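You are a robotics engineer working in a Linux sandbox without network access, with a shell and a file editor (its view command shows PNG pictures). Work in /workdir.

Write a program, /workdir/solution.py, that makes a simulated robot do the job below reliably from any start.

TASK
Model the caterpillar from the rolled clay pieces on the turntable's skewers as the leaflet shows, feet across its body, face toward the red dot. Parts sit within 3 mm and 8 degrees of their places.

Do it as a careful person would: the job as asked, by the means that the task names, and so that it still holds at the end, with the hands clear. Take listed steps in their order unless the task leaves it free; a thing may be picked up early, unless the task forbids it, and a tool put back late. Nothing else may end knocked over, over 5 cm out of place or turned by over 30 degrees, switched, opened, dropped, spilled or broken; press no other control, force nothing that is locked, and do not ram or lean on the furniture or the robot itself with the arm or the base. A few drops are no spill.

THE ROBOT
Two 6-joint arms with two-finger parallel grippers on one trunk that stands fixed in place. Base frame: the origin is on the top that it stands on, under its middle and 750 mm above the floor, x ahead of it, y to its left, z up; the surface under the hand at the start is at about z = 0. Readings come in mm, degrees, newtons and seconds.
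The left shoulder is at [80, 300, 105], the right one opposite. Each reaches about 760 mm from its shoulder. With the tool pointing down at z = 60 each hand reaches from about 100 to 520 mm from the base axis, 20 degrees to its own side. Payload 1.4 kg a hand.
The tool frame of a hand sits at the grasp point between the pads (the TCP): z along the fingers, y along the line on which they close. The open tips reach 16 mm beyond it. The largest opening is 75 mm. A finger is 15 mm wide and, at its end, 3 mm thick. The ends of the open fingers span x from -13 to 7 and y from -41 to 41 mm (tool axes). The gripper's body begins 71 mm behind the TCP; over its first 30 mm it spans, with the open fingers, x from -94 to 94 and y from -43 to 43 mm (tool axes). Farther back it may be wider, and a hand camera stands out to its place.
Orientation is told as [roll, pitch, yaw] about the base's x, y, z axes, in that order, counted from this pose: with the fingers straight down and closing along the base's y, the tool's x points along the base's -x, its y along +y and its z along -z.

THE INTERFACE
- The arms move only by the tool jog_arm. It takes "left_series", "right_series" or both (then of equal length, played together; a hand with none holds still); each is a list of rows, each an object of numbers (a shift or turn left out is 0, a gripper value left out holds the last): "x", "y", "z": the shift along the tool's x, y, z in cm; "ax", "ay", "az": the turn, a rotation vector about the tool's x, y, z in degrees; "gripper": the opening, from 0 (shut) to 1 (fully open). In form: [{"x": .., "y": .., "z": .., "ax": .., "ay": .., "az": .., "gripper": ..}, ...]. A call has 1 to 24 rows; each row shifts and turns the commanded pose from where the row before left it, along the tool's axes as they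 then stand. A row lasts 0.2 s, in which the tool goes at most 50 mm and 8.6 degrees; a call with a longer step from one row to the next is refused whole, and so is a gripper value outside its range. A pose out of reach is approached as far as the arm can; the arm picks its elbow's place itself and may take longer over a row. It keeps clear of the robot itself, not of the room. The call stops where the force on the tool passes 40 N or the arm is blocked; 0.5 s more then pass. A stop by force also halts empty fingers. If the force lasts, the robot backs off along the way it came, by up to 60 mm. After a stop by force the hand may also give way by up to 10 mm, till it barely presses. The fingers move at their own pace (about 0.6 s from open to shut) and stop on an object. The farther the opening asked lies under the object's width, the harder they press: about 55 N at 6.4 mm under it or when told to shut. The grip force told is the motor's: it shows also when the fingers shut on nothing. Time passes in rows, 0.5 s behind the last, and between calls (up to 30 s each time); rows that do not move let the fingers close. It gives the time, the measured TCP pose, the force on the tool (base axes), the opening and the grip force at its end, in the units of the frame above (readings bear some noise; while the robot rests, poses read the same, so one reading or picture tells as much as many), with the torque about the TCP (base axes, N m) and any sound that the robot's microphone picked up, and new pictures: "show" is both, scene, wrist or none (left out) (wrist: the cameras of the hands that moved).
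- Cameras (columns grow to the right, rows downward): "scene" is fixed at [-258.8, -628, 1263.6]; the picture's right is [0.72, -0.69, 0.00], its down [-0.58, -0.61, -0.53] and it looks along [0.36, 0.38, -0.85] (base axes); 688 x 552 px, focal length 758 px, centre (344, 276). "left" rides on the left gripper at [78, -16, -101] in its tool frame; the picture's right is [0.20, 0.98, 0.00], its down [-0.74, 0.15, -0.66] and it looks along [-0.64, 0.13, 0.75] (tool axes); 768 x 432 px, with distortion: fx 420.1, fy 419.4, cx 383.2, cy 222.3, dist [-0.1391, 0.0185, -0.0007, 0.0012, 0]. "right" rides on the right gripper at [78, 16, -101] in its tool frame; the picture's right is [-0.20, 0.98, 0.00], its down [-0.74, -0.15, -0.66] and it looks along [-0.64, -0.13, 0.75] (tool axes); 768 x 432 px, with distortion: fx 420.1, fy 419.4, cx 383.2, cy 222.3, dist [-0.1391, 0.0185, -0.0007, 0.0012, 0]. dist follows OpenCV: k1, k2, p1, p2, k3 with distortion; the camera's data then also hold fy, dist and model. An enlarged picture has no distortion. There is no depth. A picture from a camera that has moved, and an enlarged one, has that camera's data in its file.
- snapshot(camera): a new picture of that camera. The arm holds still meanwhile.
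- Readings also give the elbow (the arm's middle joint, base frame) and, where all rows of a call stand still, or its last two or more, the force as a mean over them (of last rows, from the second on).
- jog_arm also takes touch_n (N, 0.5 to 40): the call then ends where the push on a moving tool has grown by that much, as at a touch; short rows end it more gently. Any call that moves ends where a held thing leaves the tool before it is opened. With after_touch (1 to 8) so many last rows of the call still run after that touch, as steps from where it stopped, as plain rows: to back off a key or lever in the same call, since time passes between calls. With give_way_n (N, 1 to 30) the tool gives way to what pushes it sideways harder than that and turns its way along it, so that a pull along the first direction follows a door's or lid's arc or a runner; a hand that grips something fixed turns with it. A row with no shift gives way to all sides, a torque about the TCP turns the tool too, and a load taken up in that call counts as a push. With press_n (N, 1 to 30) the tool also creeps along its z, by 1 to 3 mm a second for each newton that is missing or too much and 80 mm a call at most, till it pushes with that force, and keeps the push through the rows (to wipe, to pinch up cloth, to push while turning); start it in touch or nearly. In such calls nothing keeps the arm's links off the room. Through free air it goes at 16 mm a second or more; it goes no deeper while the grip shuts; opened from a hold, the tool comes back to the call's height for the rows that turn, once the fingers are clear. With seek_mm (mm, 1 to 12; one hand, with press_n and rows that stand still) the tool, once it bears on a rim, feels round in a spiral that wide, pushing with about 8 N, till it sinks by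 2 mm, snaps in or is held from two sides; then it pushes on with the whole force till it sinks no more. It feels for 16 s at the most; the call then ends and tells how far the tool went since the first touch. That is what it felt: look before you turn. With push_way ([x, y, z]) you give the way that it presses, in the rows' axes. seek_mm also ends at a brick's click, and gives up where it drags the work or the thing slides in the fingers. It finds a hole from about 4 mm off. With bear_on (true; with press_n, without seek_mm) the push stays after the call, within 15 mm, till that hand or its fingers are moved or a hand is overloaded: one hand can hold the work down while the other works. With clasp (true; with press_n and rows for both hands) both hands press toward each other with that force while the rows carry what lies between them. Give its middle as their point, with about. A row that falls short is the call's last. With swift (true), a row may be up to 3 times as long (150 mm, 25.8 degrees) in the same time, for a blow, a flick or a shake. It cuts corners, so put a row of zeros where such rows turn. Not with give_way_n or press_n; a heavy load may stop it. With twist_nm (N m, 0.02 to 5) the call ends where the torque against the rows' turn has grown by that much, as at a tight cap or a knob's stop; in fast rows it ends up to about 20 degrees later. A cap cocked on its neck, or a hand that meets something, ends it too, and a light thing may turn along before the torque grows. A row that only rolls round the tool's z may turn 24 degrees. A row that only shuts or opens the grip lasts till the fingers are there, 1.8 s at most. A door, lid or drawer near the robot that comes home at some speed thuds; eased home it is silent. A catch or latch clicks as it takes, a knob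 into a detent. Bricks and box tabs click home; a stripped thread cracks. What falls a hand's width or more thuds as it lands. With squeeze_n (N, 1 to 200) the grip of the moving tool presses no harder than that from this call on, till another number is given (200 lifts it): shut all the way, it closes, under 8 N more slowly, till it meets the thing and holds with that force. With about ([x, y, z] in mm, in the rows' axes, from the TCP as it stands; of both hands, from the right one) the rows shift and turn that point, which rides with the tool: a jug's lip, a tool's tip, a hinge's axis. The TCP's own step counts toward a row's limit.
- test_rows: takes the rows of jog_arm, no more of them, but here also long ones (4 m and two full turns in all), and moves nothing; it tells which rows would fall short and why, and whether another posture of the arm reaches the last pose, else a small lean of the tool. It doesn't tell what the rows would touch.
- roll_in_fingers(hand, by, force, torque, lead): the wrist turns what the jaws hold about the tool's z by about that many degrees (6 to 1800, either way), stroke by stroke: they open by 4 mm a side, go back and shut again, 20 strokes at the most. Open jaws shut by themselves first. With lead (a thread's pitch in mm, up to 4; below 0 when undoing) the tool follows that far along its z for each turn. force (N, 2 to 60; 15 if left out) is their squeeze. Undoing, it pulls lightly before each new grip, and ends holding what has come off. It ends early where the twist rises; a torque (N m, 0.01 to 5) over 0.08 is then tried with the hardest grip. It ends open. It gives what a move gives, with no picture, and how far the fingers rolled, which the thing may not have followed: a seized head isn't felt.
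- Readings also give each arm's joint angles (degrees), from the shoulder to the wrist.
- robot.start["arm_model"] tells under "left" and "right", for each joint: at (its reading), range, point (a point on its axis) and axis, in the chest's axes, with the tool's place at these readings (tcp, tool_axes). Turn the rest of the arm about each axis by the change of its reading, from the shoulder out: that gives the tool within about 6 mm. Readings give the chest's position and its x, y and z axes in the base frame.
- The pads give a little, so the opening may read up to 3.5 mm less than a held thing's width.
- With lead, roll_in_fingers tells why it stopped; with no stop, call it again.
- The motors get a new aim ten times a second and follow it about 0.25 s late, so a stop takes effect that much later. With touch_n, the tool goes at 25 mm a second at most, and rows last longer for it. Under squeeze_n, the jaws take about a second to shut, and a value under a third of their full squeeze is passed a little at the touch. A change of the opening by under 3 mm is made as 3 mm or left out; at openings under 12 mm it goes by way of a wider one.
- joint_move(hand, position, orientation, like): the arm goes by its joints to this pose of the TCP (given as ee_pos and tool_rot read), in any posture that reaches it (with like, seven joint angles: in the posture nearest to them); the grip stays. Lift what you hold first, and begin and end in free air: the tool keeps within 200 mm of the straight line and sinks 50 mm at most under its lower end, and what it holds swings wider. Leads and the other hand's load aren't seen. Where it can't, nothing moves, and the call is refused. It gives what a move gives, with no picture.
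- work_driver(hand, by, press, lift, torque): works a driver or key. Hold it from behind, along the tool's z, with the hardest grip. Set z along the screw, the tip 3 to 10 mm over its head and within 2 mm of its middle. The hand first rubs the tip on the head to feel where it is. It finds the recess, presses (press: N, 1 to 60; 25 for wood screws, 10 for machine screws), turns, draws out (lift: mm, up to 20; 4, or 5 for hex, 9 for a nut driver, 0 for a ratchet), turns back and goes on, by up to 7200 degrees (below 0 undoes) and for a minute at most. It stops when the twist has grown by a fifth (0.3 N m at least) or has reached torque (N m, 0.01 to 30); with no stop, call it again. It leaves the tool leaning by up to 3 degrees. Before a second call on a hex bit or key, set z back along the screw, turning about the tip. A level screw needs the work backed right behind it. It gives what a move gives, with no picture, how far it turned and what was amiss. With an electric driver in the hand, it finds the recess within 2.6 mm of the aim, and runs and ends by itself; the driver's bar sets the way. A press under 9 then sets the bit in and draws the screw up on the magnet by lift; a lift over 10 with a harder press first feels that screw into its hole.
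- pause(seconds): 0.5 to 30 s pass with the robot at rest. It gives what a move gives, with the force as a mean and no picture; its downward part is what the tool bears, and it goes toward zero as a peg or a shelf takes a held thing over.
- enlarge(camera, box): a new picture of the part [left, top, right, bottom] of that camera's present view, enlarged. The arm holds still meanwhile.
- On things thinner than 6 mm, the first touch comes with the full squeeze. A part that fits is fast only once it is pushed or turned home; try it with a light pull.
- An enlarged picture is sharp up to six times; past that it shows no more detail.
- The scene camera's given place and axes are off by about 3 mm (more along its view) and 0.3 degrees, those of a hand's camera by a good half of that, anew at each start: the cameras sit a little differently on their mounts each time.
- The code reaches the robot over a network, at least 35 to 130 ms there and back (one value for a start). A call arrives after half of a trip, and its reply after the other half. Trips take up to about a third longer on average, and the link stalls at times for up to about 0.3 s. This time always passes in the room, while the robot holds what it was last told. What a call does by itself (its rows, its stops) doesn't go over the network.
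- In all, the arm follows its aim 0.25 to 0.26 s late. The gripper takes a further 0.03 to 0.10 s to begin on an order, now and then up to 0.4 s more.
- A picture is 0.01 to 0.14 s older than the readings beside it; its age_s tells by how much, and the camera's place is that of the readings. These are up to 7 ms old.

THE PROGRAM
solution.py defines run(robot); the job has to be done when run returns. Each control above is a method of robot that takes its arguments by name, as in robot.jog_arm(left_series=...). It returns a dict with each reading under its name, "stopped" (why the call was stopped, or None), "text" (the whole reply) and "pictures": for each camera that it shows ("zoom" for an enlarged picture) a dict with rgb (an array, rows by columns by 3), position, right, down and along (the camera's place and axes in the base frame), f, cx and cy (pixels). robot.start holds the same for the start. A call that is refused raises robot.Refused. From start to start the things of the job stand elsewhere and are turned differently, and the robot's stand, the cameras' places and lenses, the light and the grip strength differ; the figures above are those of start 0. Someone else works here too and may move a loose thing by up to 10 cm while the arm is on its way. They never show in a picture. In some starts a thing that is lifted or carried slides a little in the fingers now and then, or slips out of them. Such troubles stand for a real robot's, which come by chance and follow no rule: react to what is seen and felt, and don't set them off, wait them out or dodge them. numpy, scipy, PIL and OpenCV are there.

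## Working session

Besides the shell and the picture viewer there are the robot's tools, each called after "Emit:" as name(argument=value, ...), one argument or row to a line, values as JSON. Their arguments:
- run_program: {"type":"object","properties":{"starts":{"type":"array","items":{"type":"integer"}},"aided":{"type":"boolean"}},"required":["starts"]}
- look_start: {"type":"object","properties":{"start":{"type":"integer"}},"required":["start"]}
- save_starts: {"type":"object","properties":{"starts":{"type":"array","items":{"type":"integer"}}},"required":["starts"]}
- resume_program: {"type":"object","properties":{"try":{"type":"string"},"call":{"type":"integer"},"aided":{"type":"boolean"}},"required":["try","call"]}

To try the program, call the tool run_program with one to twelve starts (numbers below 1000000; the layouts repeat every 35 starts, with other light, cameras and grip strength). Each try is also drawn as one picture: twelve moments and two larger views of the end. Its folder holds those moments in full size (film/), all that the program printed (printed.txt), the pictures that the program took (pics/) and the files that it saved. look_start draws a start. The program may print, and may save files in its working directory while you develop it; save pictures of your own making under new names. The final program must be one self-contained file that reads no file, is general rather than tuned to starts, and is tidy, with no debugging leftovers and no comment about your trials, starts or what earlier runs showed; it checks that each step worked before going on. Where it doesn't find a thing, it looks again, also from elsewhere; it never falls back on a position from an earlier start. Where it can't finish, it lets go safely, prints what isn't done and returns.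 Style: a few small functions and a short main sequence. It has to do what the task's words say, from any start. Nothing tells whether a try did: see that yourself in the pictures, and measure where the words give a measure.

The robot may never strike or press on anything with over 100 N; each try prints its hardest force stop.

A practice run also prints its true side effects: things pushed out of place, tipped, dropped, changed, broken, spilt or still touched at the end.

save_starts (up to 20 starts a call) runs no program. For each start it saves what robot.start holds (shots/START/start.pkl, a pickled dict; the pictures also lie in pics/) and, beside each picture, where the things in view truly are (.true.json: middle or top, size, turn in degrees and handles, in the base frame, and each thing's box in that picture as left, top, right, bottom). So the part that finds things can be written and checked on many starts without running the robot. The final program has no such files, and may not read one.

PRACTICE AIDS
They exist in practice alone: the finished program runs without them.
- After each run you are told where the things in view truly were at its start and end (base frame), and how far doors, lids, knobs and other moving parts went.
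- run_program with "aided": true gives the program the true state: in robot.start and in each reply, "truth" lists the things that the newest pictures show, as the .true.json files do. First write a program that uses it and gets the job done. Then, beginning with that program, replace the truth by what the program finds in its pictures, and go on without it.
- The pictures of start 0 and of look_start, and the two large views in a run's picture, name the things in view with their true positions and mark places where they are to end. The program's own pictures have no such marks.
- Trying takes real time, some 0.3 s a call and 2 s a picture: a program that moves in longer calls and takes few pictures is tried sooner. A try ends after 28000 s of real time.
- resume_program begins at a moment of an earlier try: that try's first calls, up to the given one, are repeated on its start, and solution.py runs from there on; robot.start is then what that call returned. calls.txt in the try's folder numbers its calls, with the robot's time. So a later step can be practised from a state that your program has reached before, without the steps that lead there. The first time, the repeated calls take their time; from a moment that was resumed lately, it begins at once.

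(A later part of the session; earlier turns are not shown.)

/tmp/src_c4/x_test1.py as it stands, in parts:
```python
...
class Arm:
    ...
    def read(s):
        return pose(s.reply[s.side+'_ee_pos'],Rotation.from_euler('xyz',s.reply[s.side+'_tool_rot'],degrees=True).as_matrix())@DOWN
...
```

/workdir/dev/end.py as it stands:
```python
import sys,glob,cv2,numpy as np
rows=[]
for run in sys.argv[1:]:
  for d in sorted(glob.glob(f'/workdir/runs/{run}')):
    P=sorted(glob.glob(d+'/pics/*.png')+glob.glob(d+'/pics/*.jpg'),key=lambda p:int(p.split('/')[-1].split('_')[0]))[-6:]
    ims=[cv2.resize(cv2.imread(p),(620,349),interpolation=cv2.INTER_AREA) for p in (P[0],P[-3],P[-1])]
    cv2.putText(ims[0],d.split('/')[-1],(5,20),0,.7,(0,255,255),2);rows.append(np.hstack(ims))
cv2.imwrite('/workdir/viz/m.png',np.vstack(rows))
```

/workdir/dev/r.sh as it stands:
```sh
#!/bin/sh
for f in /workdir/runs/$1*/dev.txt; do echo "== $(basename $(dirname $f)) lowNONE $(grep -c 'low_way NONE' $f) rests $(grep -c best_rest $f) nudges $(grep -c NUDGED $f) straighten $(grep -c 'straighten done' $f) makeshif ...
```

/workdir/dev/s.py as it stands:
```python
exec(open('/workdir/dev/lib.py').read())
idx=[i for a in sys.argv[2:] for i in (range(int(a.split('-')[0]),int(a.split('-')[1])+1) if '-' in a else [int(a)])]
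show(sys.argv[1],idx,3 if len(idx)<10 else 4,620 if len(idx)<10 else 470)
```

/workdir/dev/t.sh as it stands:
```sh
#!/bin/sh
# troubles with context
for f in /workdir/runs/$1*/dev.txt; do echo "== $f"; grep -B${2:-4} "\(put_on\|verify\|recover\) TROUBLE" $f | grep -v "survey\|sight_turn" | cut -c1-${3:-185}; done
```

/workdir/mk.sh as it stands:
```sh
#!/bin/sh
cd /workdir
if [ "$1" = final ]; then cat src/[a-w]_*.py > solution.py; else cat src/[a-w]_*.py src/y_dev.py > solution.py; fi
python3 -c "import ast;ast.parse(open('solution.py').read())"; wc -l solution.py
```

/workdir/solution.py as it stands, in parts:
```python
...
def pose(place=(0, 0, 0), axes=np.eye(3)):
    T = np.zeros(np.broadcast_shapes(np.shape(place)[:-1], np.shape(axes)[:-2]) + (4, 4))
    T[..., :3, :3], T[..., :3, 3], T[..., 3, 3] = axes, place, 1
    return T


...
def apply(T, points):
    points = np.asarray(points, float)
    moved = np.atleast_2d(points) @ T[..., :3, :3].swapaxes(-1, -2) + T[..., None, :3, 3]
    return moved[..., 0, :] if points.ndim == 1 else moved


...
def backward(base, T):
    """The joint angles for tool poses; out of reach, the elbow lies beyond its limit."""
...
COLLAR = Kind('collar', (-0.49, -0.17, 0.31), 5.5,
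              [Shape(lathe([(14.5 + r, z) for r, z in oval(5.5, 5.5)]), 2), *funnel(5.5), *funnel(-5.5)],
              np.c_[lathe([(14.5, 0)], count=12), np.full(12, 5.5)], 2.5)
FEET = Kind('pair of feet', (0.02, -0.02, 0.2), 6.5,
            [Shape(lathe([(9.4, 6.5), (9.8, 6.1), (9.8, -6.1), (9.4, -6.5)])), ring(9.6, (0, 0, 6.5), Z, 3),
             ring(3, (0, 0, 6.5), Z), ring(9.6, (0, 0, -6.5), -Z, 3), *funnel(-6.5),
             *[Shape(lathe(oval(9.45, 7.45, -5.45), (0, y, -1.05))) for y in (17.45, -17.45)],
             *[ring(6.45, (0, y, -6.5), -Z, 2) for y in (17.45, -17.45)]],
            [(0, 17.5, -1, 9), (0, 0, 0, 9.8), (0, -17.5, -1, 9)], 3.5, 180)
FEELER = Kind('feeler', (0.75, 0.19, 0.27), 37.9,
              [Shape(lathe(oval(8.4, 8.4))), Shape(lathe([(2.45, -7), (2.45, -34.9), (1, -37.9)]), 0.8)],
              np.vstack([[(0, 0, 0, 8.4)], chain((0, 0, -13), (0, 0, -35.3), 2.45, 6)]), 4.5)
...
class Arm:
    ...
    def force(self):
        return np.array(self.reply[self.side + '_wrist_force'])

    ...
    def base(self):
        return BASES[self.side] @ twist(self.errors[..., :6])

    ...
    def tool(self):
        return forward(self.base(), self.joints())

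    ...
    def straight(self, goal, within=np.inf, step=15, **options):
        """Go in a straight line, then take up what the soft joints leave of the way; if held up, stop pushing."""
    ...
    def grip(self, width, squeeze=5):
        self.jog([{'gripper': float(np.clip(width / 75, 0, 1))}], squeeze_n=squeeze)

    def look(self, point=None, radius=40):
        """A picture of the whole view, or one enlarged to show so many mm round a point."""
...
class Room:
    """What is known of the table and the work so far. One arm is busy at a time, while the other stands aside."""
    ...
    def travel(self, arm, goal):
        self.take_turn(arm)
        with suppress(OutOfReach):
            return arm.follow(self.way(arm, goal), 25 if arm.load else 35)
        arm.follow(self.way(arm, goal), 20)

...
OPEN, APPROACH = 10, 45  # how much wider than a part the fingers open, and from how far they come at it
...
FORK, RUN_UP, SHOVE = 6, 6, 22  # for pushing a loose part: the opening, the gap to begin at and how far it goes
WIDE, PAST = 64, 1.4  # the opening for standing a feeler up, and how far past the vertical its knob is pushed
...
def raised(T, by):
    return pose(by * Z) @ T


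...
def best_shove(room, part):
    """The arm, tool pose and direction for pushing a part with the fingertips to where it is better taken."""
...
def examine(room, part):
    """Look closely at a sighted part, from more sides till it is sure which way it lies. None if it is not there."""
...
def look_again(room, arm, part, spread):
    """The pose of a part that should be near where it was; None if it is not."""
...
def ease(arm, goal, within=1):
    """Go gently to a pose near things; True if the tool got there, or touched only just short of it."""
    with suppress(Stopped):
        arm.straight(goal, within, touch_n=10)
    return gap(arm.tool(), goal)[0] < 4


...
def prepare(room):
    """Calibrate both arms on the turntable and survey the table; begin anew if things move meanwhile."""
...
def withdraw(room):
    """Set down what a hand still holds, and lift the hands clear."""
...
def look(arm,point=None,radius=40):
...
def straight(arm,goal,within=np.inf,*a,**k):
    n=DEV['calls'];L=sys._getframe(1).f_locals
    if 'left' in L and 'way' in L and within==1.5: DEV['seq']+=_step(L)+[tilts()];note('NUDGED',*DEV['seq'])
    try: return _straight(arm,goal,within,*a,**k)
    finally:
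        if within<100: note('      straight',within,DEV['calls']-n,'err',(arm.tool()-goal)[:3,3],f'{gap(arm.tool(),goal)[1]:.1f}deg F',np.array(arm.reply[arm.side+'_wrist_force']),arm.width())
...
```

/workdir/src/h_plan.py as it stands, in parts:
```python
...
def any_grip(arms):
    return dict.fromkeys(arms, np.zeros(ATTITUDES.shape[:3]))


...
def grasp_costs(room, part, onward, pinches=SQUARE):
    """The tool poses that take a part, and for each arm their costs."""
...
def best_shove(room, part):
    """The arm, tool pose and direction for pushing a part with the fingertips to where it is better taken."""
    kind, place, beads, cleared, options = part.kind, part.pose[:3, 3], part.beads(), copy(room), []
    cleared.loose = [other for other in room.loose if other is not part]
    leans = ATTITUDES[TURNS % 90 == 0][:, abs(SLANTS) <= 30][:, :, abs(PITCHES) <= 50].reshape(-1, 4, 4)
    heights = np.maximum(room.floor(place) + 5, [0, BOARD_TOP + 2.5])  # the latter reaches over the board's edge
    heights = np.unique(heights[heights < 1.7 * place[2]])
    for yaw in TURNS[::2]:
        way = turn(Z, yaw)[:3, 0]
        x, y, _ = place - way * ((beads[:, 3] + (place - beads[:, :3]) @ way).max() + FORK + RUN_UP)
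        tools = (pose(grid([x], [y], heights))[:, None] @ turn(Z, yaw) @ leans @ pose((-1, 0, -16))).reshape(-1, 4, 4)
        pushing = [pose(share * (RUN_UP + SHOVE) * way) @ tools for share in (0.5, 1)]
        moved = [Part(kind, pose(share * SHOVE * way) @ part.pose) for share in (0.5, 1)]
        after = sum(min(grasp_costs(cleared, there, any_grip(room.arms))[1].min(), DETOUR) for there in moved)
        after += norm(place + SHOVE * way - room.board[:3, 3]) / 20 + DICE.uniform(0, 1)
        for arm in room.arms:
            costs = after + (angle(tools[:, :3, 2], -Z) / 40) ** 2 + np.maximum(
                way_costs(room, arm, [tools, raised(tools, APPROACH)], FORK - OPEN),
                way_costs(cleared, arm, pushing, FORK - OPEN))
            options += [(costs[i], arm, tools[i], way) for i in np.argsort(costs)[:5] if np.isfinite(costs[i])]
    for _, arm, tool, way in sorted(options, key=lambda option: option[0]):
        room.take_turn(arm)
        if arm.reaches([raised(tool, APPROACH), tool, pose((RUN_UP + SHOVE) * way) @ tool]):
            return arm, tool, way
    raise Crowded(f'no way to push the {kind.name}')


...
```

```bash
cd /workdir && sh dev/r.sh 054; grep -h 'shove\b.*way\|shove done\|make_room' runs/054*/dev.txt | cut -c1-160; sh dev/t.sh 054 3 170
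```

```text
== 054_start184 lowNONE 0 rests 1 nudges 5 straighten 0 makeshift 1 room 0 search 0 stops 0 clear 16 last: 0/2
== 054_start192 lowNONE 0 rests 2 nudges 8 straighten 0 makeshift 0 room 6 search 0 stops 0 clear 14 last: 2/0
== 054_start194 lowNONE 0 rests 3 nudges 1 straighten 0 makeshift 1 room 0 search 0 stops 2 clear 7 last: 4/0
== 054_start195 lowNONE 0 rests 4 nudges 3 straighten 0 makeshift 0 room 2 search 0 stops 0 clear 6 last: 0/3
== 054_start201 lowNONE 0 rests 2 nudges 2 straighten 0 makeshift 0 room 1 search 0 stops 0 clear 12 last: 4/0
== 054_start208 lowNONE 0 rests 3 nudges 7 straighten 0 makeshift 0 room 0 search 0 stops 1 clear 15 last: 3/3
[672 t963 v214] best_shove feeler right pitch -0 slant 0 tip [ 211.7 -242.2   12.5] way [-0.9  0.5  0. ]
[683 t981 v215] shove done
[683 t981 v215] make_room done
[686 t985 v217] best_shove feeler right pitch -0 slant 0 tip [ 494.5 -253.    12.5] way [0.9 0.5 0. ]
[701 t1021 v218] shove done
[701 t1021 v218] make_room done
[880 t1253 v283] best_shove feeler right pitch -0 slant 0 tip [ 493.6 -250.6   12.5] way [0.9 0.5 0. ]
[892 t1287 v284] shove done
[892 t1287 v284] make_room done
[895 t1291 v286] best_shove feeler right pitch -0 slant 0 tip [ 503.9 -229.7   12.5] way [1. 0. 0.]
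[906 t1326 v287] shove done
[906 t1326 v287] make_room done
[909 t1330 v289] best_shove feeler right pitch -0 slant 0 tip [ 494.8 -253.4   12.5] way [0.9 0.5 0. ]
[922 t1367 v290] shove done
[922 t1367 v290] make_room done
[925 t1370 v292] best_shove feeler right pitch -0 slant 0 tip [ 504.1 -231.    12.5] way [1. 0. 0.]
[939 t1407 v293] shove done
[939 t1407 v293] make_room done
[719 t1073 v221] best_shove feeler right pitch -0 slant 0 tip [ 188.8 -439.2   12.5] way [-1.  0.  0.]
[733 t1107 v222] shove done
[733 t1107 v222] make_room done
[781 t1170 v238] best_shove feeler right pitch 10 slant 8 tip [ 174.3 -456.7   12.5] way [-0.5  0.9  0. ]
[792 t1200 v239] shove done
[792 t1200 v239] make_room done
[770 t1070 v241] best_shove feeler right pitch -0 slant 0 tip [ 219.6 -362.9   12.5] way [-0.9  0.5  0. ]
[781 t1101 v242] shove done
[781 t1101 v242] make_room done
== /workdir/runs/054_start184/dev.txt
== /workdir/runs/054_start192/dev.txt
[432 t595 v129]    examine bobble q1.00 m0 at [ 351.7 -342.9   19.2] tilt 1 moved [ 1.7 -2.9  1.4] 1.3 true [357.0, -348.0, 19.0] 0 -163.0
[432 t595 v129] best_grasp bobble 9.3 right pitch -30 slant 0 21.0
[434 t601 v130]    approach bobble q0.17 m0 at [ 351.2 -343.2   17.3] tilt 1 moved [-1.6 -0.2 -0.5] 0.7 true [295.0, -327.0, 19.0] 0 -77.0
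[434 t601 v130] put_on TROUBLE Trouble the bobble does not lie as it did ['put_on', 'fetch', 'take_up', 'grasp', 'approach']
== /workdir/runs/054_start194/dev.txt
[420 t564 v122] best_seating pitch -25 slant 7 9.0
[420 t564 v122] low_way 0.7s clear 20 z [ 56  66  66  66  66  70  98 102 114 142]
[421 t568 v122] STOP stopped in row 8 (left hand): the held thing left the tool; the commanded pose is now the measured one
[421 t568 v122] put_on TROUBLE Stopped the left arm stopped: stopped in row 8 (left hand): the held thing left the tool; the commanded pose is now the measured one ['put_
--
[487 t689 v145] best_seating pitch 2 slant 17 2.0
[487 t689 v145] low_way 0.4s clear 22 z [ 58  77 102 102 102 118 142 152]
[488 t693 v145] STOP stopped in row 6 (left hand): the held thing left the tool; the commanded pose is now the measured one
[488 t693 v145] put_on TROUBLE Stopped the left arm stopped: stopped in row 6 (left hand): the held thing left the tool; the commanded pose is now the measured one ['put_
== /workdir/runs/054_start195/dev.txt
[148 t242 v45]    examine pair of feet q0.93 m2 at [296.5 -27.4  16.3] tilt 0 moved [ 0.5 -1.4 -0.2] 74.6 true [272.0, -4.0, 17.0] 0 -69.0
[150 t250 v45] best_grasp pair of feet 6.1 right pitch -20 slant -0 54.0
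[153 t260 v46]    approach pair of feet q0.03 m0 at [299.6 -24.3  17.7] tilt 2 moved [3.2 3.2 1.2] 2.1 true [312.0, -40.0, 17.0] 0 -65.0
[153 t260 v46] put_on TROUBLE Trouble the pair of feet does not lie as it did ['put_on', 'fetch', 'take_up', 'grasp', 'approach']
== /workdir/runs/054_start201/dev.txt
[333 t474 v95]    approach red ball q1.00 m0 at [408.2 203.2  35.2] tilt 2 moved [ 1.5 -0.8  0.7] 1.2 true [402.0, 208.0, 32.0] 0 172.0
[338 t479 v95]       straight 2 5 err [ 0.7  0.3 -0.3] 0.5deg F [-0.3  0.   0.1] 55.8
[346 t485 v95]       straight 1 8 err [1.  0.9 5.2] 0.3deg F [-0.3 -0.3 -0.4] 55.8
[348 t487 v95] put_on TROUBLE Trouble the fingers missed the red ball ['put_on', 'fetch', 'take_up', 'grasp']
--
[447 t624 v131]    examine cream ball q1.00 m1 at [351.9 369.4  19.6] tilt 1 moved [-0.1  1.4  2.4] 0.7 true [348.0, 374.0, 19.0] 0 -62.0
[448 t627 v131] best_grasp cream ball 19.2 left pitch -38 slant 16 40.0
[450 t633 v132]    approach cream ball q0.09 m0 at [352.2 369.3  17.6] tilt 0 moved [ 0.3 -0.1  0.4] 0.5 true [323.0, 316.0, 20.0] 60 -44.0
[450 t633 v132] put_on TROUBLE Trouble the cream ball does not lie as it did ['put_on', 'fetch', 'take_up', 'grasp', 'approach']
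== /workdir/runs/054_start208/dev.txt
[255 t420 v76]       straight 2 3 err [ 1.1 -0.2  0.3] 0.2deg F [ 0.2 -0.6 -0.8] 64.0
[257 t422 v76]       straight 1 2 err [ 0.5  0.3 -0.6] 0.5deg F [-0.1  0.1  0.1] 64.0
[260 t425 v77]    measure_load pair of feet q0.12 m0 at [261.3 138.3  47.8] tilt 4 moved [1.4 2.2 2.6] 3.3 true [264.0, 149.0, 17.0] 0 11.0
[260 t425 v77] put_on TROUBLE Trouble the pair of feet has slipped ['put_on', 'fetch', 'take_up', 'measure_load']
```

```bash
cd /workdir && python3 dev/end.py 054_start195 054_start184 054_start192
```

```text
(no output)
```

View /workdir/viz/m.png

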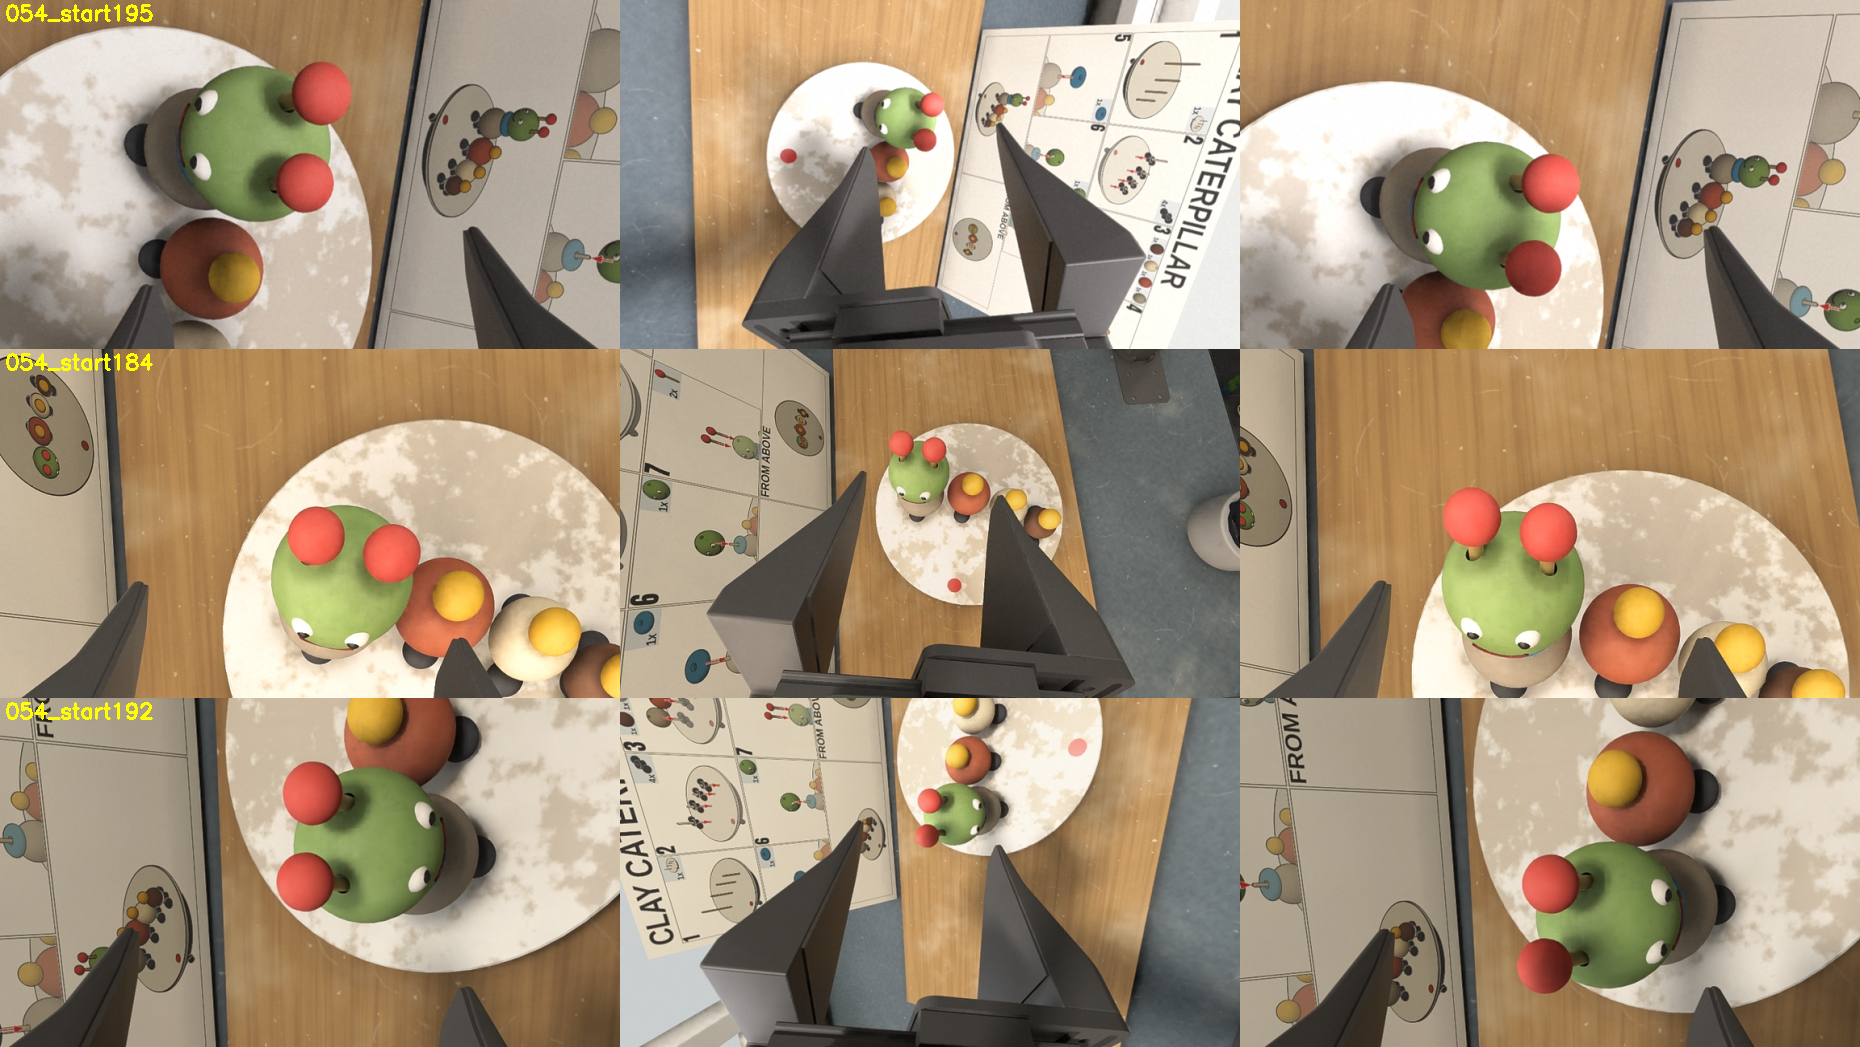

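```bash
cd /workdir && awk '/^\[68[3-9] |^\[69|^\[70[0-9] |^\[87[5-9] |^\[8[89]|^\[9[0-5]/' runs/054_start192/dev.txt | cut -c1-175 | grep -v 'sight_turn' | head -70; python3 dev/s.py 054_start192 217 218 284 286 287 289 290 293 295
```

```text
[90 t155 v33]    measure_load pair of feet q0.93 m1 at [480.2 236.2  38.4] tilt 1 moved [-0.1  1.7 -0.1] 0.6 true [465.0, 235.0, 37.0] 1 -94.0
[90 t155 v33] best_seating pitch 21 slant 0 2.0
[90 t155 v33] best_seating pitch 21 slant 0 2.0
[90 t155 v33] low_way 0.2s clear 18 z [ 50  66  66  89 105 137 180]
[93 t162 v34]    measure_load pair of feet q0.92 m2 at [382.1 109.7 182.4] tilt 1 moved [-0.1  0.1 -0.2] 0.2 true [371.0, 106.0, 183.0] 2 90.0
[683 t981 v215] shove done
[683 t981 v215] make_room done
[686 t985 v217]    examine feeler q1.00 m0 at [ 529.7 -232.7    7.9] tilt 81 moved [-0.3 -0.7 -0.5] 80.9 true [525.0, -243.0, 6.0] 81 9.0
[686 t985 v217] best_grasp TROUBLE Crowded no way to take the feeler ['best_grasp']
[686 t985 v217] best_shove feeler right pitch -0 slant 0 tip [ 494.5 -253.    12.5] way [0.9 0.5 0. ]
[690 t1009 v218]    shove feeler q1.00 m0 at [ 528.5 -231.4   10.1] tilt 87 moved [-1.2  1.2  1.7] 5.7 true [525.0, -243.0, 6.0] 81 9.0
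[692 t1012 v218]       straight 2 2 err [-0.7 -0.3 -1.2] 0.2deg F [1.6 0.4 0.4] 7.0
[698 t1017 v218]       straight 0.8 6 err [ 0.5 -0.2 -0.5] 0.3deg F [ 0.6  0.  -0.2] 7.0
[701 t1021 v218] shove done
[701 t1021 v218] make_room done
[704 t1026 v220]    examine feeler q0.96 m0 at [ 178.3 -216.9    8.2] tilt 91 moved [ 0.3  1.1 -0.2] 91.0 true [186.0, -216.0, 10.0] 99 -44.0
[705 t1031 v220]       balk right hand would fall short: row 8, 9, 10 (row 8: the arm would meet the robot's body; short by 2.0 mm and 6.0
[705 t1031 v220] best_grasp feeler 28.9 right pitch -21 slant -0 17.0
[707 t1035 v221]    approach feeler q0.98 m0 at [ 177.8 -217.     8.3] tilt 98 moved [-0.4 -0.  -0.1] 7.1 true [186.0, -216.0, 10.0] 99 -44.0
[708 t1036 v221]       straight 2 1 err [1.4 0.3 0.2] 0.2deg F [ 0.9 -1.3  0.6] 26.6
[709 t1038 v221]       straight 1 1 err [-0.3  0.3  0.5] 0.5deg F [ 0.3 -0.2 -0.2] 26.6
[876 t1243 v281]    sight_seated head q0.95 m3 at [384.4 105.9 141.5] tilt 1 moved [ 2.1  0.2 -0.7] 0.8 true [372.0, 102.0, 143.0] 0 -90.0
[876 t1243 v281] inspect head True [-0.2  2.1 -0.7 -0.7  0.1 -0.4] 2
[880 t1253 v283]    examine feeler q1.00 m0 at [ 528.7 -230.3    7. ] tilt 81 moved [-1.3 -0.3 -1.4] 81.5 true [525.0, -243.0, 6.0] 81 9.0
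[880 t1253 v283] best_grasp TROUBLE Crowded no way to take the feeler ['best_grasp']
[880 t1253 v283] best_shove feeler right pitch -0 slant 0 tip [ 493.6 -250.6   12.5] way [0.9 0.5 0. ]
[884 t1277 v284]    shove feeler q1.00 m0 at [ 528.7 -231.    10.2] tilt 84 moved [ 0.  -0.6  1.8] 3.3 true [525.0, -243.0, 6.0] 81 9.0
[885 t1279 v284]       straight 2 1 err [-0.7  0.9  0.4] 0.2deg F [ 0.9 -0.9  0.3] 6.4
[889 t1283 v284]       straight 0.8 4 err [-0.4  0.5 -0.1] 0.2deg F [-0.9 -0.2 -0.5] 6.4
[892 t1287 v284] shove done
[892 t1287 v284] make_room done
[895 t1291 v286]    examine feeler q0.97 m0 at [ 529.2 -229.7    9.5] tilt 80 moved [-0.8  0.3  1.1] 80.0 true [525.0, -243.0, 6.0] 81 9.0
[895 t1291 v286] best_grasp TROUBLE Crowded no way to take the feeler ['best_grasp']
[895 t1291 v286] best_shove feeler right pitch -0 slant 0 tip [ 503.9 -229.7   12.5] way [1. 0. 0.]
[899 t1317 v287]    shove feeler q0.99 m0 at [ 529.8 -230.9    9.2] tilt 80 moved [ 0.6 -1.2  0.8] 5.9 true [525.0, -243.0, 6.0] 81 9.0
[900 t1319 v287]       straight 2 1 err [ 0.5 -0.7 -1. ] 0.4deg F [2.9 0.1 0.8] 7.0
[903 t1322 v287]       straight 0.8 3 err [ 0.1 -0.6  0.4] 0.4deg F [-1.5  0.7  0.3] 7.0
[906 t1326 v287] shove done
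[906 t1326 v287] make_room done
[909 t1330 v289]    examine feeler q1.00 m0 at [ 530.  -233.1    9.1] tilt 80 moved [ 0.  -1.1  0.7] 80.1 true [525.0, -243.0, 6.0] 81 9.0
[909 t1330 v289] best_grasp TROUBLE Crowded no way to take the feeler ['best_grasp']
[909 t1330 v289] best_shove feeler right pitch -0 slant 0 tip [ 494.8 -253.4   12.5] way [0.9 0.5 0. ]
[913 t1356 v290]    shove feeler q1.00 m0 at [ 528.7 -231.4   10.4] tilt 86 moved [-1.3  1.7  2. ] 5.2 true [525.0, -243.0, 6.0] 81 9.0
[914 t1358 v290]       straight 2 1 err [-1.1 -0.7 -0.7] 0.3deg F [ 0.9 -0.2  0.1] 5.8
[919 t1362 v290]       straight 0.8 5 err [ 0.   0.2 -0.2] 0.4deg F [-0.3  0.4 -0.1] 5.8
[922 t1367 v290] shove done
[922 t1367 v290] make_room done
[925 t1370 v292]    examine feeler q1.00 m0 at [ 529.2 -231.    10.5] tilt 74 moved [-0.8 -1.   2.1] 74.4 true [525.0, -243.0, 6.0] 81 9.0
[925 t1370 v292] best_grasp TROUBLE Crowded no way to take the feeler ['best_grasp']
[925 t1370 v292] best_shove feeler right pitch -0 slant 0 tip [ 504.1 -231.    12.5] way [1. 0. 0.]
[929 t1396 v293]    shove feeler q0.99 m0 at [ 529.2 -232.5    9. ] tilt 80 moved [ 0.  -1.6  0.6] 2.0 true [525.0, -243.0, 6.0] 81 9.0
[930 t1397 v293]       straight 2 1 err [0.1 0.7 0.2] 0.1deg F [ 0.5 -0.5  0.4] 6.4
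[936 t1402 v293]       straight 0.8 6 err [ 0.4 -0.4 -0.1] 0.6deg F [-0.6 -0.3  0.2] 6.4
[939 t1407 v293] shove done
[939 t1407 v293] make_room done
[942 t1410 v295]    examine feeler q1.00 m0 at [ 534.8 -234.4   10.4] tilt 80 moved [ 0.8 -0.4  2. ] 79.8 true [529.0, -245.0, 6.0] 81 136.0
[943 t1415 v295] best_grasp feeler 39.0 right pitch -18 slant 4 17.0
[945 t1421 v296]    approach feeler q0.98 m0 at [ 534.1 -233.1    9.8] tilt 84 moved [-0.7  1.3  1.4] 4.0 true [529.0, -245.0, 6.0] 81 136.0
[946 t1422 v296]       straight 2 1 err [1.3 0.5 0.6] 0.5deg F [-1.7 -1.  -0.7] 26.9
[949 t1425 v296]       straight 1 3 err [ 0.6  0.3 -0.6] 0.6deg F [-0.2 -0.1 -0.5] 26.9
[952 t1428 v297]    measure_load feeler q0.97 m0 at [ 531.7 -234.5   33. ] tilt 85 moved [-0.9 -0.7  1.9] 4.7 true [528.0, -246.0, 28.0] 81 137.0
[952 t1428 v297] best_seating none
[952 t1428 v297] best_rest [ 248.5 -109.1   34.4] pitch -30 slant 8 tilt 72
[952 t1428 v297] low_way 0.4s clear 24 z [44 66 66 66 66 66 66 66]
[955 t1438 v297]       straight 1 2 err [0.1 0.3 0.8] 0.3deg F [0.4 0.9 0. ] 16.0
```

View /workdir/viz/m.png

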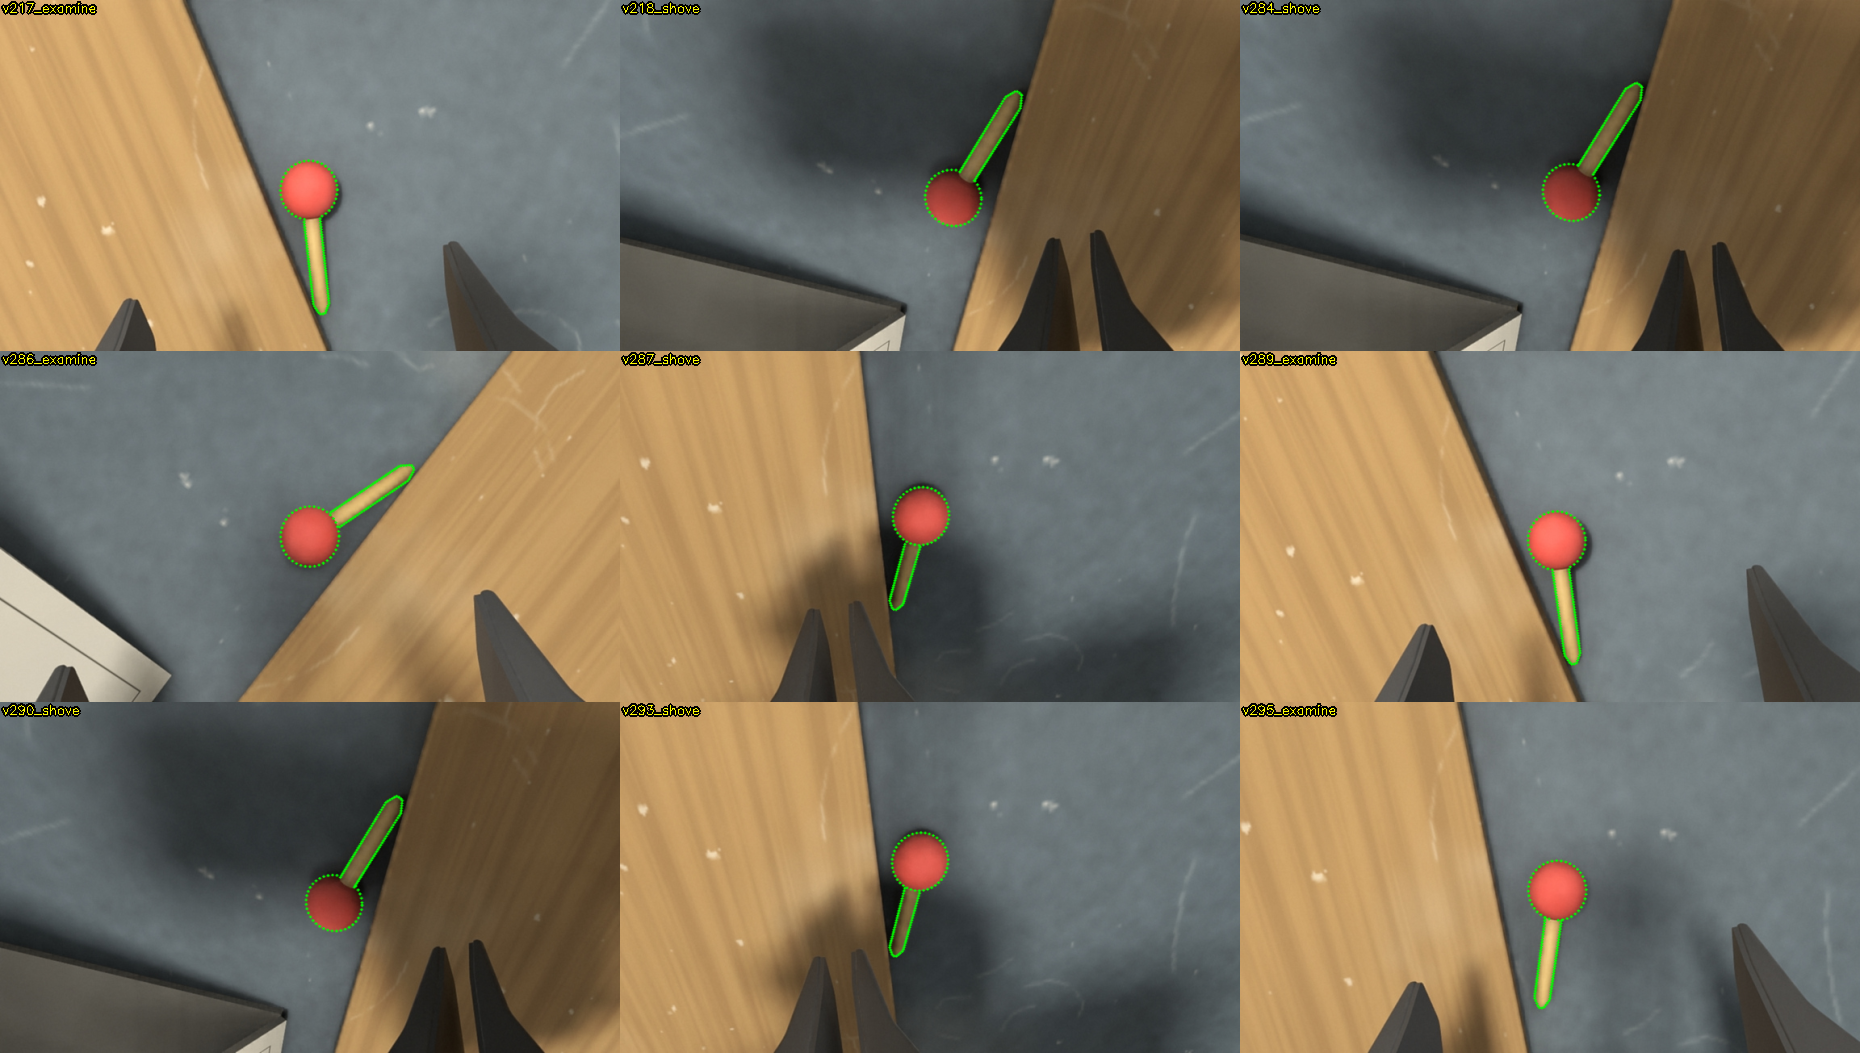

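```bash
cd /workdir && cat > /tmp/h_shove2.py <<'EOF'

def shove(room, part):
    arm, start, way = best_shove(room, part)
    arm.grip(FORK)
    room.travel(arm, backward(arm.base(), raised(start, APPROACH)))
    seen = look_again(room, arm, part, [3, 2, 25, 25])
    if seen is not None:
        start = pose((seen - part.pose)[:3, 3]) @ start
    arm.straight(raised(start, 20), 2)
    ease(arm, start, 0.8)
    tip=lambda:apply(arm.tool(),(1,0,16))
    t0=tip();arm.look(part.pose[:3,3],40)
    ease(arm, pose((RUN_UP + SHOVE) * way) @ arm.tool(), np.inf)
    print('way',way,'knob',seen[:3,3],'tip',t0,'went',tip()-t0,'F',arm.force());arm.look(part.pose[:3,3],40)
    arm.straight(pose(APPROACH * Z - RUN_UP * way) @ arm.tool())
    arm.grip(WIDE)
    part.pose, part.score = pose(SHOVE / 2 * way) @ part.pose, 0.45
def _run(robot):
    room=Room(robot);prepare(room)
    for p in [p for p in room.loose if p.kind is FEELER and p.score>0.45]:
        p=examine(room,p)
        for _ in range(3):
            if not p: break
            before=p.pose[:3,3].copy();shove(room,p);p=examine(room,p)
            if p: print('   moved',p.pose[:3,3]-before)
    withdraw(room)
EOF
./mk.sh && cat /tmp/h_shove2.py >> solution.py
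```

```text
1839 solution.py
```

Emit:
run_program(
  starts=[192],
  aided=true,
)

```text
start 192: the program ran to its end; ended at 359 s after 197 calls; force stops 0; side effects: none; picture: runs/055_start192/film.png
truly, at the start (base frame, mm): modelling turntable middle [376.0, 44.0, 74.0], turned -90.0 degrees; pair of clay feet middle [467.0, 234.0, 17.0], turned -94.0 degrees; grey clay ball middle [202.0, 247.0, 34.0], turned -75.0 degrees; pair of clay feet middle [510.0, 280.0, 17.0], turned 95.0 degrees; red clay ball middle [428.0, 409.0, 32.0], turned 174.0 degrees; yellow clay bobble middle [210.0, -327.0, 19.0], turned 134.0 degrees; pair of clay feet middle [191.0, 129.0, 14.0], turned -137.0 degrees; cream clay ball middle [291.0, 308.0, 29.0], turned -69.0 degrees; yellow clay bobble middle [295.0, -327.0, 19.0], turned -77.0 degrees; pair of clay feet middle [358.0, 317.0, 17.0], turned 162.0 degrees; brown clay ball middle [205.0, 397.0, 25.0], turned -48.0 degrees; yellow clay bobble middle [357.0, -348.0, 19.0], turned -163.0 degrees; blue clay collar middle [197.0, -154.0, 16.0], turned 36.0 degrees; red clay feeler middle [525.0, -243.0, 6.0], turned 9.0 degrees; caterpillar ware board middle [356.0, 44.0, 12.0], turned -90.0 degrees; caterpillar leaflet middle [628.0, 39.0, 133.0], turned -89.0 degrees
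truly, at the end (base frame, mm): modelling turntable middle [376.0, 44.0, 74.0], turned -90.0 degrees; pair of clay feet middle [467.0, 234.0, 17.0], turned -94.0 degrees; grey clay ball middle [202.0, 247.0, 34.0], turned -75.0 degrees; pair of clay feet middle [510.0, 280.0, 17.0], turned 95.0 degrees; red clay ball middle [428.0, 409.0, 32.0], turned 174.0 degrees; yellow clay bobble middle [210.0, -327.0, 19.0], turned 134.0 degrees; pair of clay feet middle [191.0, 129.0, 14.0], turned -137.0 degrees; cream clay ball middle [291.0, 308.0, 29.0], turned -69.0 degrees; yellow clay bobble middle [295.0, -327.0, 19.0], turned -78.0 degrees; pair of clay feet middle [358.0, 317.0, 17.0], turned 162.0 degrees; brown clay ball middle [205.0, 397.0, 25.0], turned -48.0 degrees; yellow clay bobble middle [357.0, -348.0, 19.0], turned -163.0 degrees; blue clay collar middle [197.0, -154.0, 16.0], turned 36.0 degrees; green clay head middle [322.0, -211.0, 35.0], turned -63.0 degrees; red clay feeler middle [525.0, -243.0, 6.0], turned 9.0 degrees; red clay feeler middle [183.0, -191.0, 10.0], turned -99.0 degrees
way [0.9 0.5 0. ] knob [ 531.2 -230.6    9.2] tip [ 495.9 -251.1   12.2] went [23.6 13.4  2.6] F [-2.2 -0.9  0.4]
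   moved [-1.7  1.2 -0. ]
way [0.9 0.5 0. ] knob [ 531.4 -231.4    8.1] tip [ 498.4 -251.8   14.9] went [23.2 11.7 -0.7] F [-2.7 -0.8 -0.6]
   moved [0.5 1.3 0. ]
way [0.9 0.5 0. ] knob [ 531.3 -231.5    7.6] tip [ 496.3 -251.5   12.2] went [22.8 11.9 -2.9] F [-1.6 -0.3  0.2]
   moved [ 0.8 -2.   0. ]
way [-0.9  0.5  0. ] knob [ 186.7 -226.1    7.7] tip [ 211.4 -241.1   12. ] went [-22.5  14.3  -1.8] F [1.8 0.3 0.3]
   moved [-8.7 11.7  0. ]
way [0. 1. 0.] knob [ 177.7 -216.1    7. ] tip [ 177.6 -236.6   11.4] went [ 0.2 26.6  2.3] F [-0.8 -3.2  4.6]
   moved [-0.7 12.9 -0. ]
way [0. 1. 0.] knob [ 175.7 -203.4    7.3] tip [ 176.2 -224.2   11.4] went [ 0.  26.2  1.9] F [-0.2 -1.5  2.7]
   moved [-1.6 11.3  0. ]
built 0 t 358.5 calls 187 pics 64
```

```bash
cd /workdir && ls runs/055_start192/*.jpg | sed -n 30,48p | xargs -n1 basename | tr '\n' ' '; python3 dev/s.py 055_start192 32-34 37-39 42-44
```

```text
v029_survey.jpg v030_examine.jpg v031_examine.jpg v032_shove.jpg v033_shove.jpg v034_shove.jpg v035_examine.jpg v036_examine.jpg v037_shove.jpg v038_shove.jpg v039_shove.jpg v040_examine.jpg v041_examine.jpg v042_shove.jpg v043_shove.jpg v044_shove.jpg v045_examine.jpg v046_examine.jpg v047_examine.jpg 
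```

View /workdir/viz/m.png

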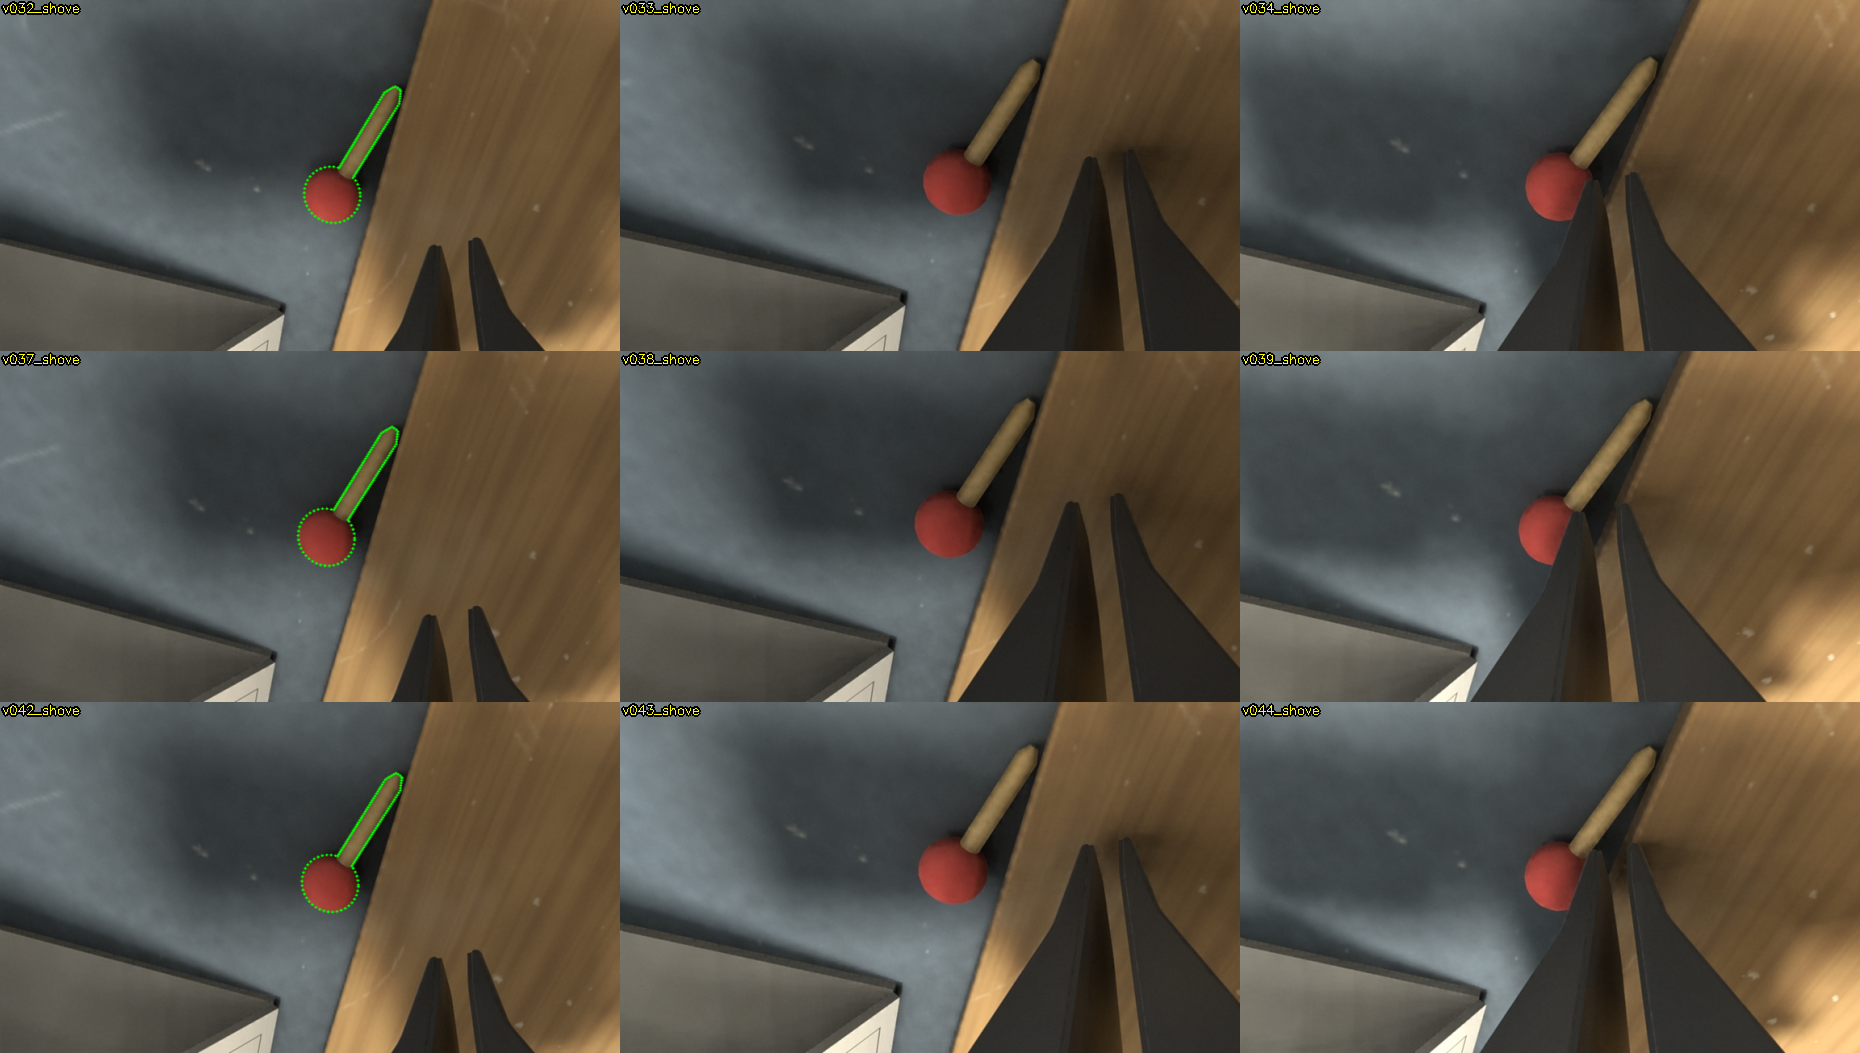

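```bash
cd /workdir && python3 - <<'EOF'
def sub(f,a,b):
    s=open(f).read();assert s.count(a)==1,(f,a,s.count(a));open(f,'w').write(s.replace(a,b))
sub('src/h_plan.py',"""    kind, place, beads, cleared, options = part.kind, part.pose[:3, 3], part.beads(), copy(room), []
""","""    kind, place, cleared, options = part.kind, part.pose[:3, 3], copy(room), []
    beads = part.beads()[part.beads()[:, 3] > 5]  # a feeler is pushed by its knob
""")
sub('src/i_task.py',"""    ease(arm, start, 0.8)
    ease(arm, pose((RUN_UP + SHOVE) * way) @ arm.tool(), np.inf)
""","""    for along in np.linspace(0, RUN_UP + SHOVE, 5):
        if not ease(arm, pose(along * way) @ start):
            break
""")
EOF
cat > /tmp/h_shove3.py <<'EOF'

def _run(robot):
    room=Room(robot);prepare(room)
    def square(part): return grasp_costs(room,part,any_grip(room.arms))[1].min()
    for p in [p for p in room.loose if p.kind is FEELER and p.score>0.45]+[next(p for p in room.loose if p.kind is k) for k in (FEET,COLLAR)]:
        p=examine(room,p)
        for _ in range(2):
            if not p: print('lost');break
            before,c=p.pose[:3,3].copy(),square(p);shove(room,p);p=examine(room,p)
            if p: print(p.kind.name,before,'moved',p.pose[:3,3]-before,f'cost {c:.1f} -> {square(p):.1f}')
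            if c<5: break
    withdraw(room)
EOF
./mk.sh && cat /tmp/h_shove3.py >> solution.py
```

```text
1841 solution.py
```

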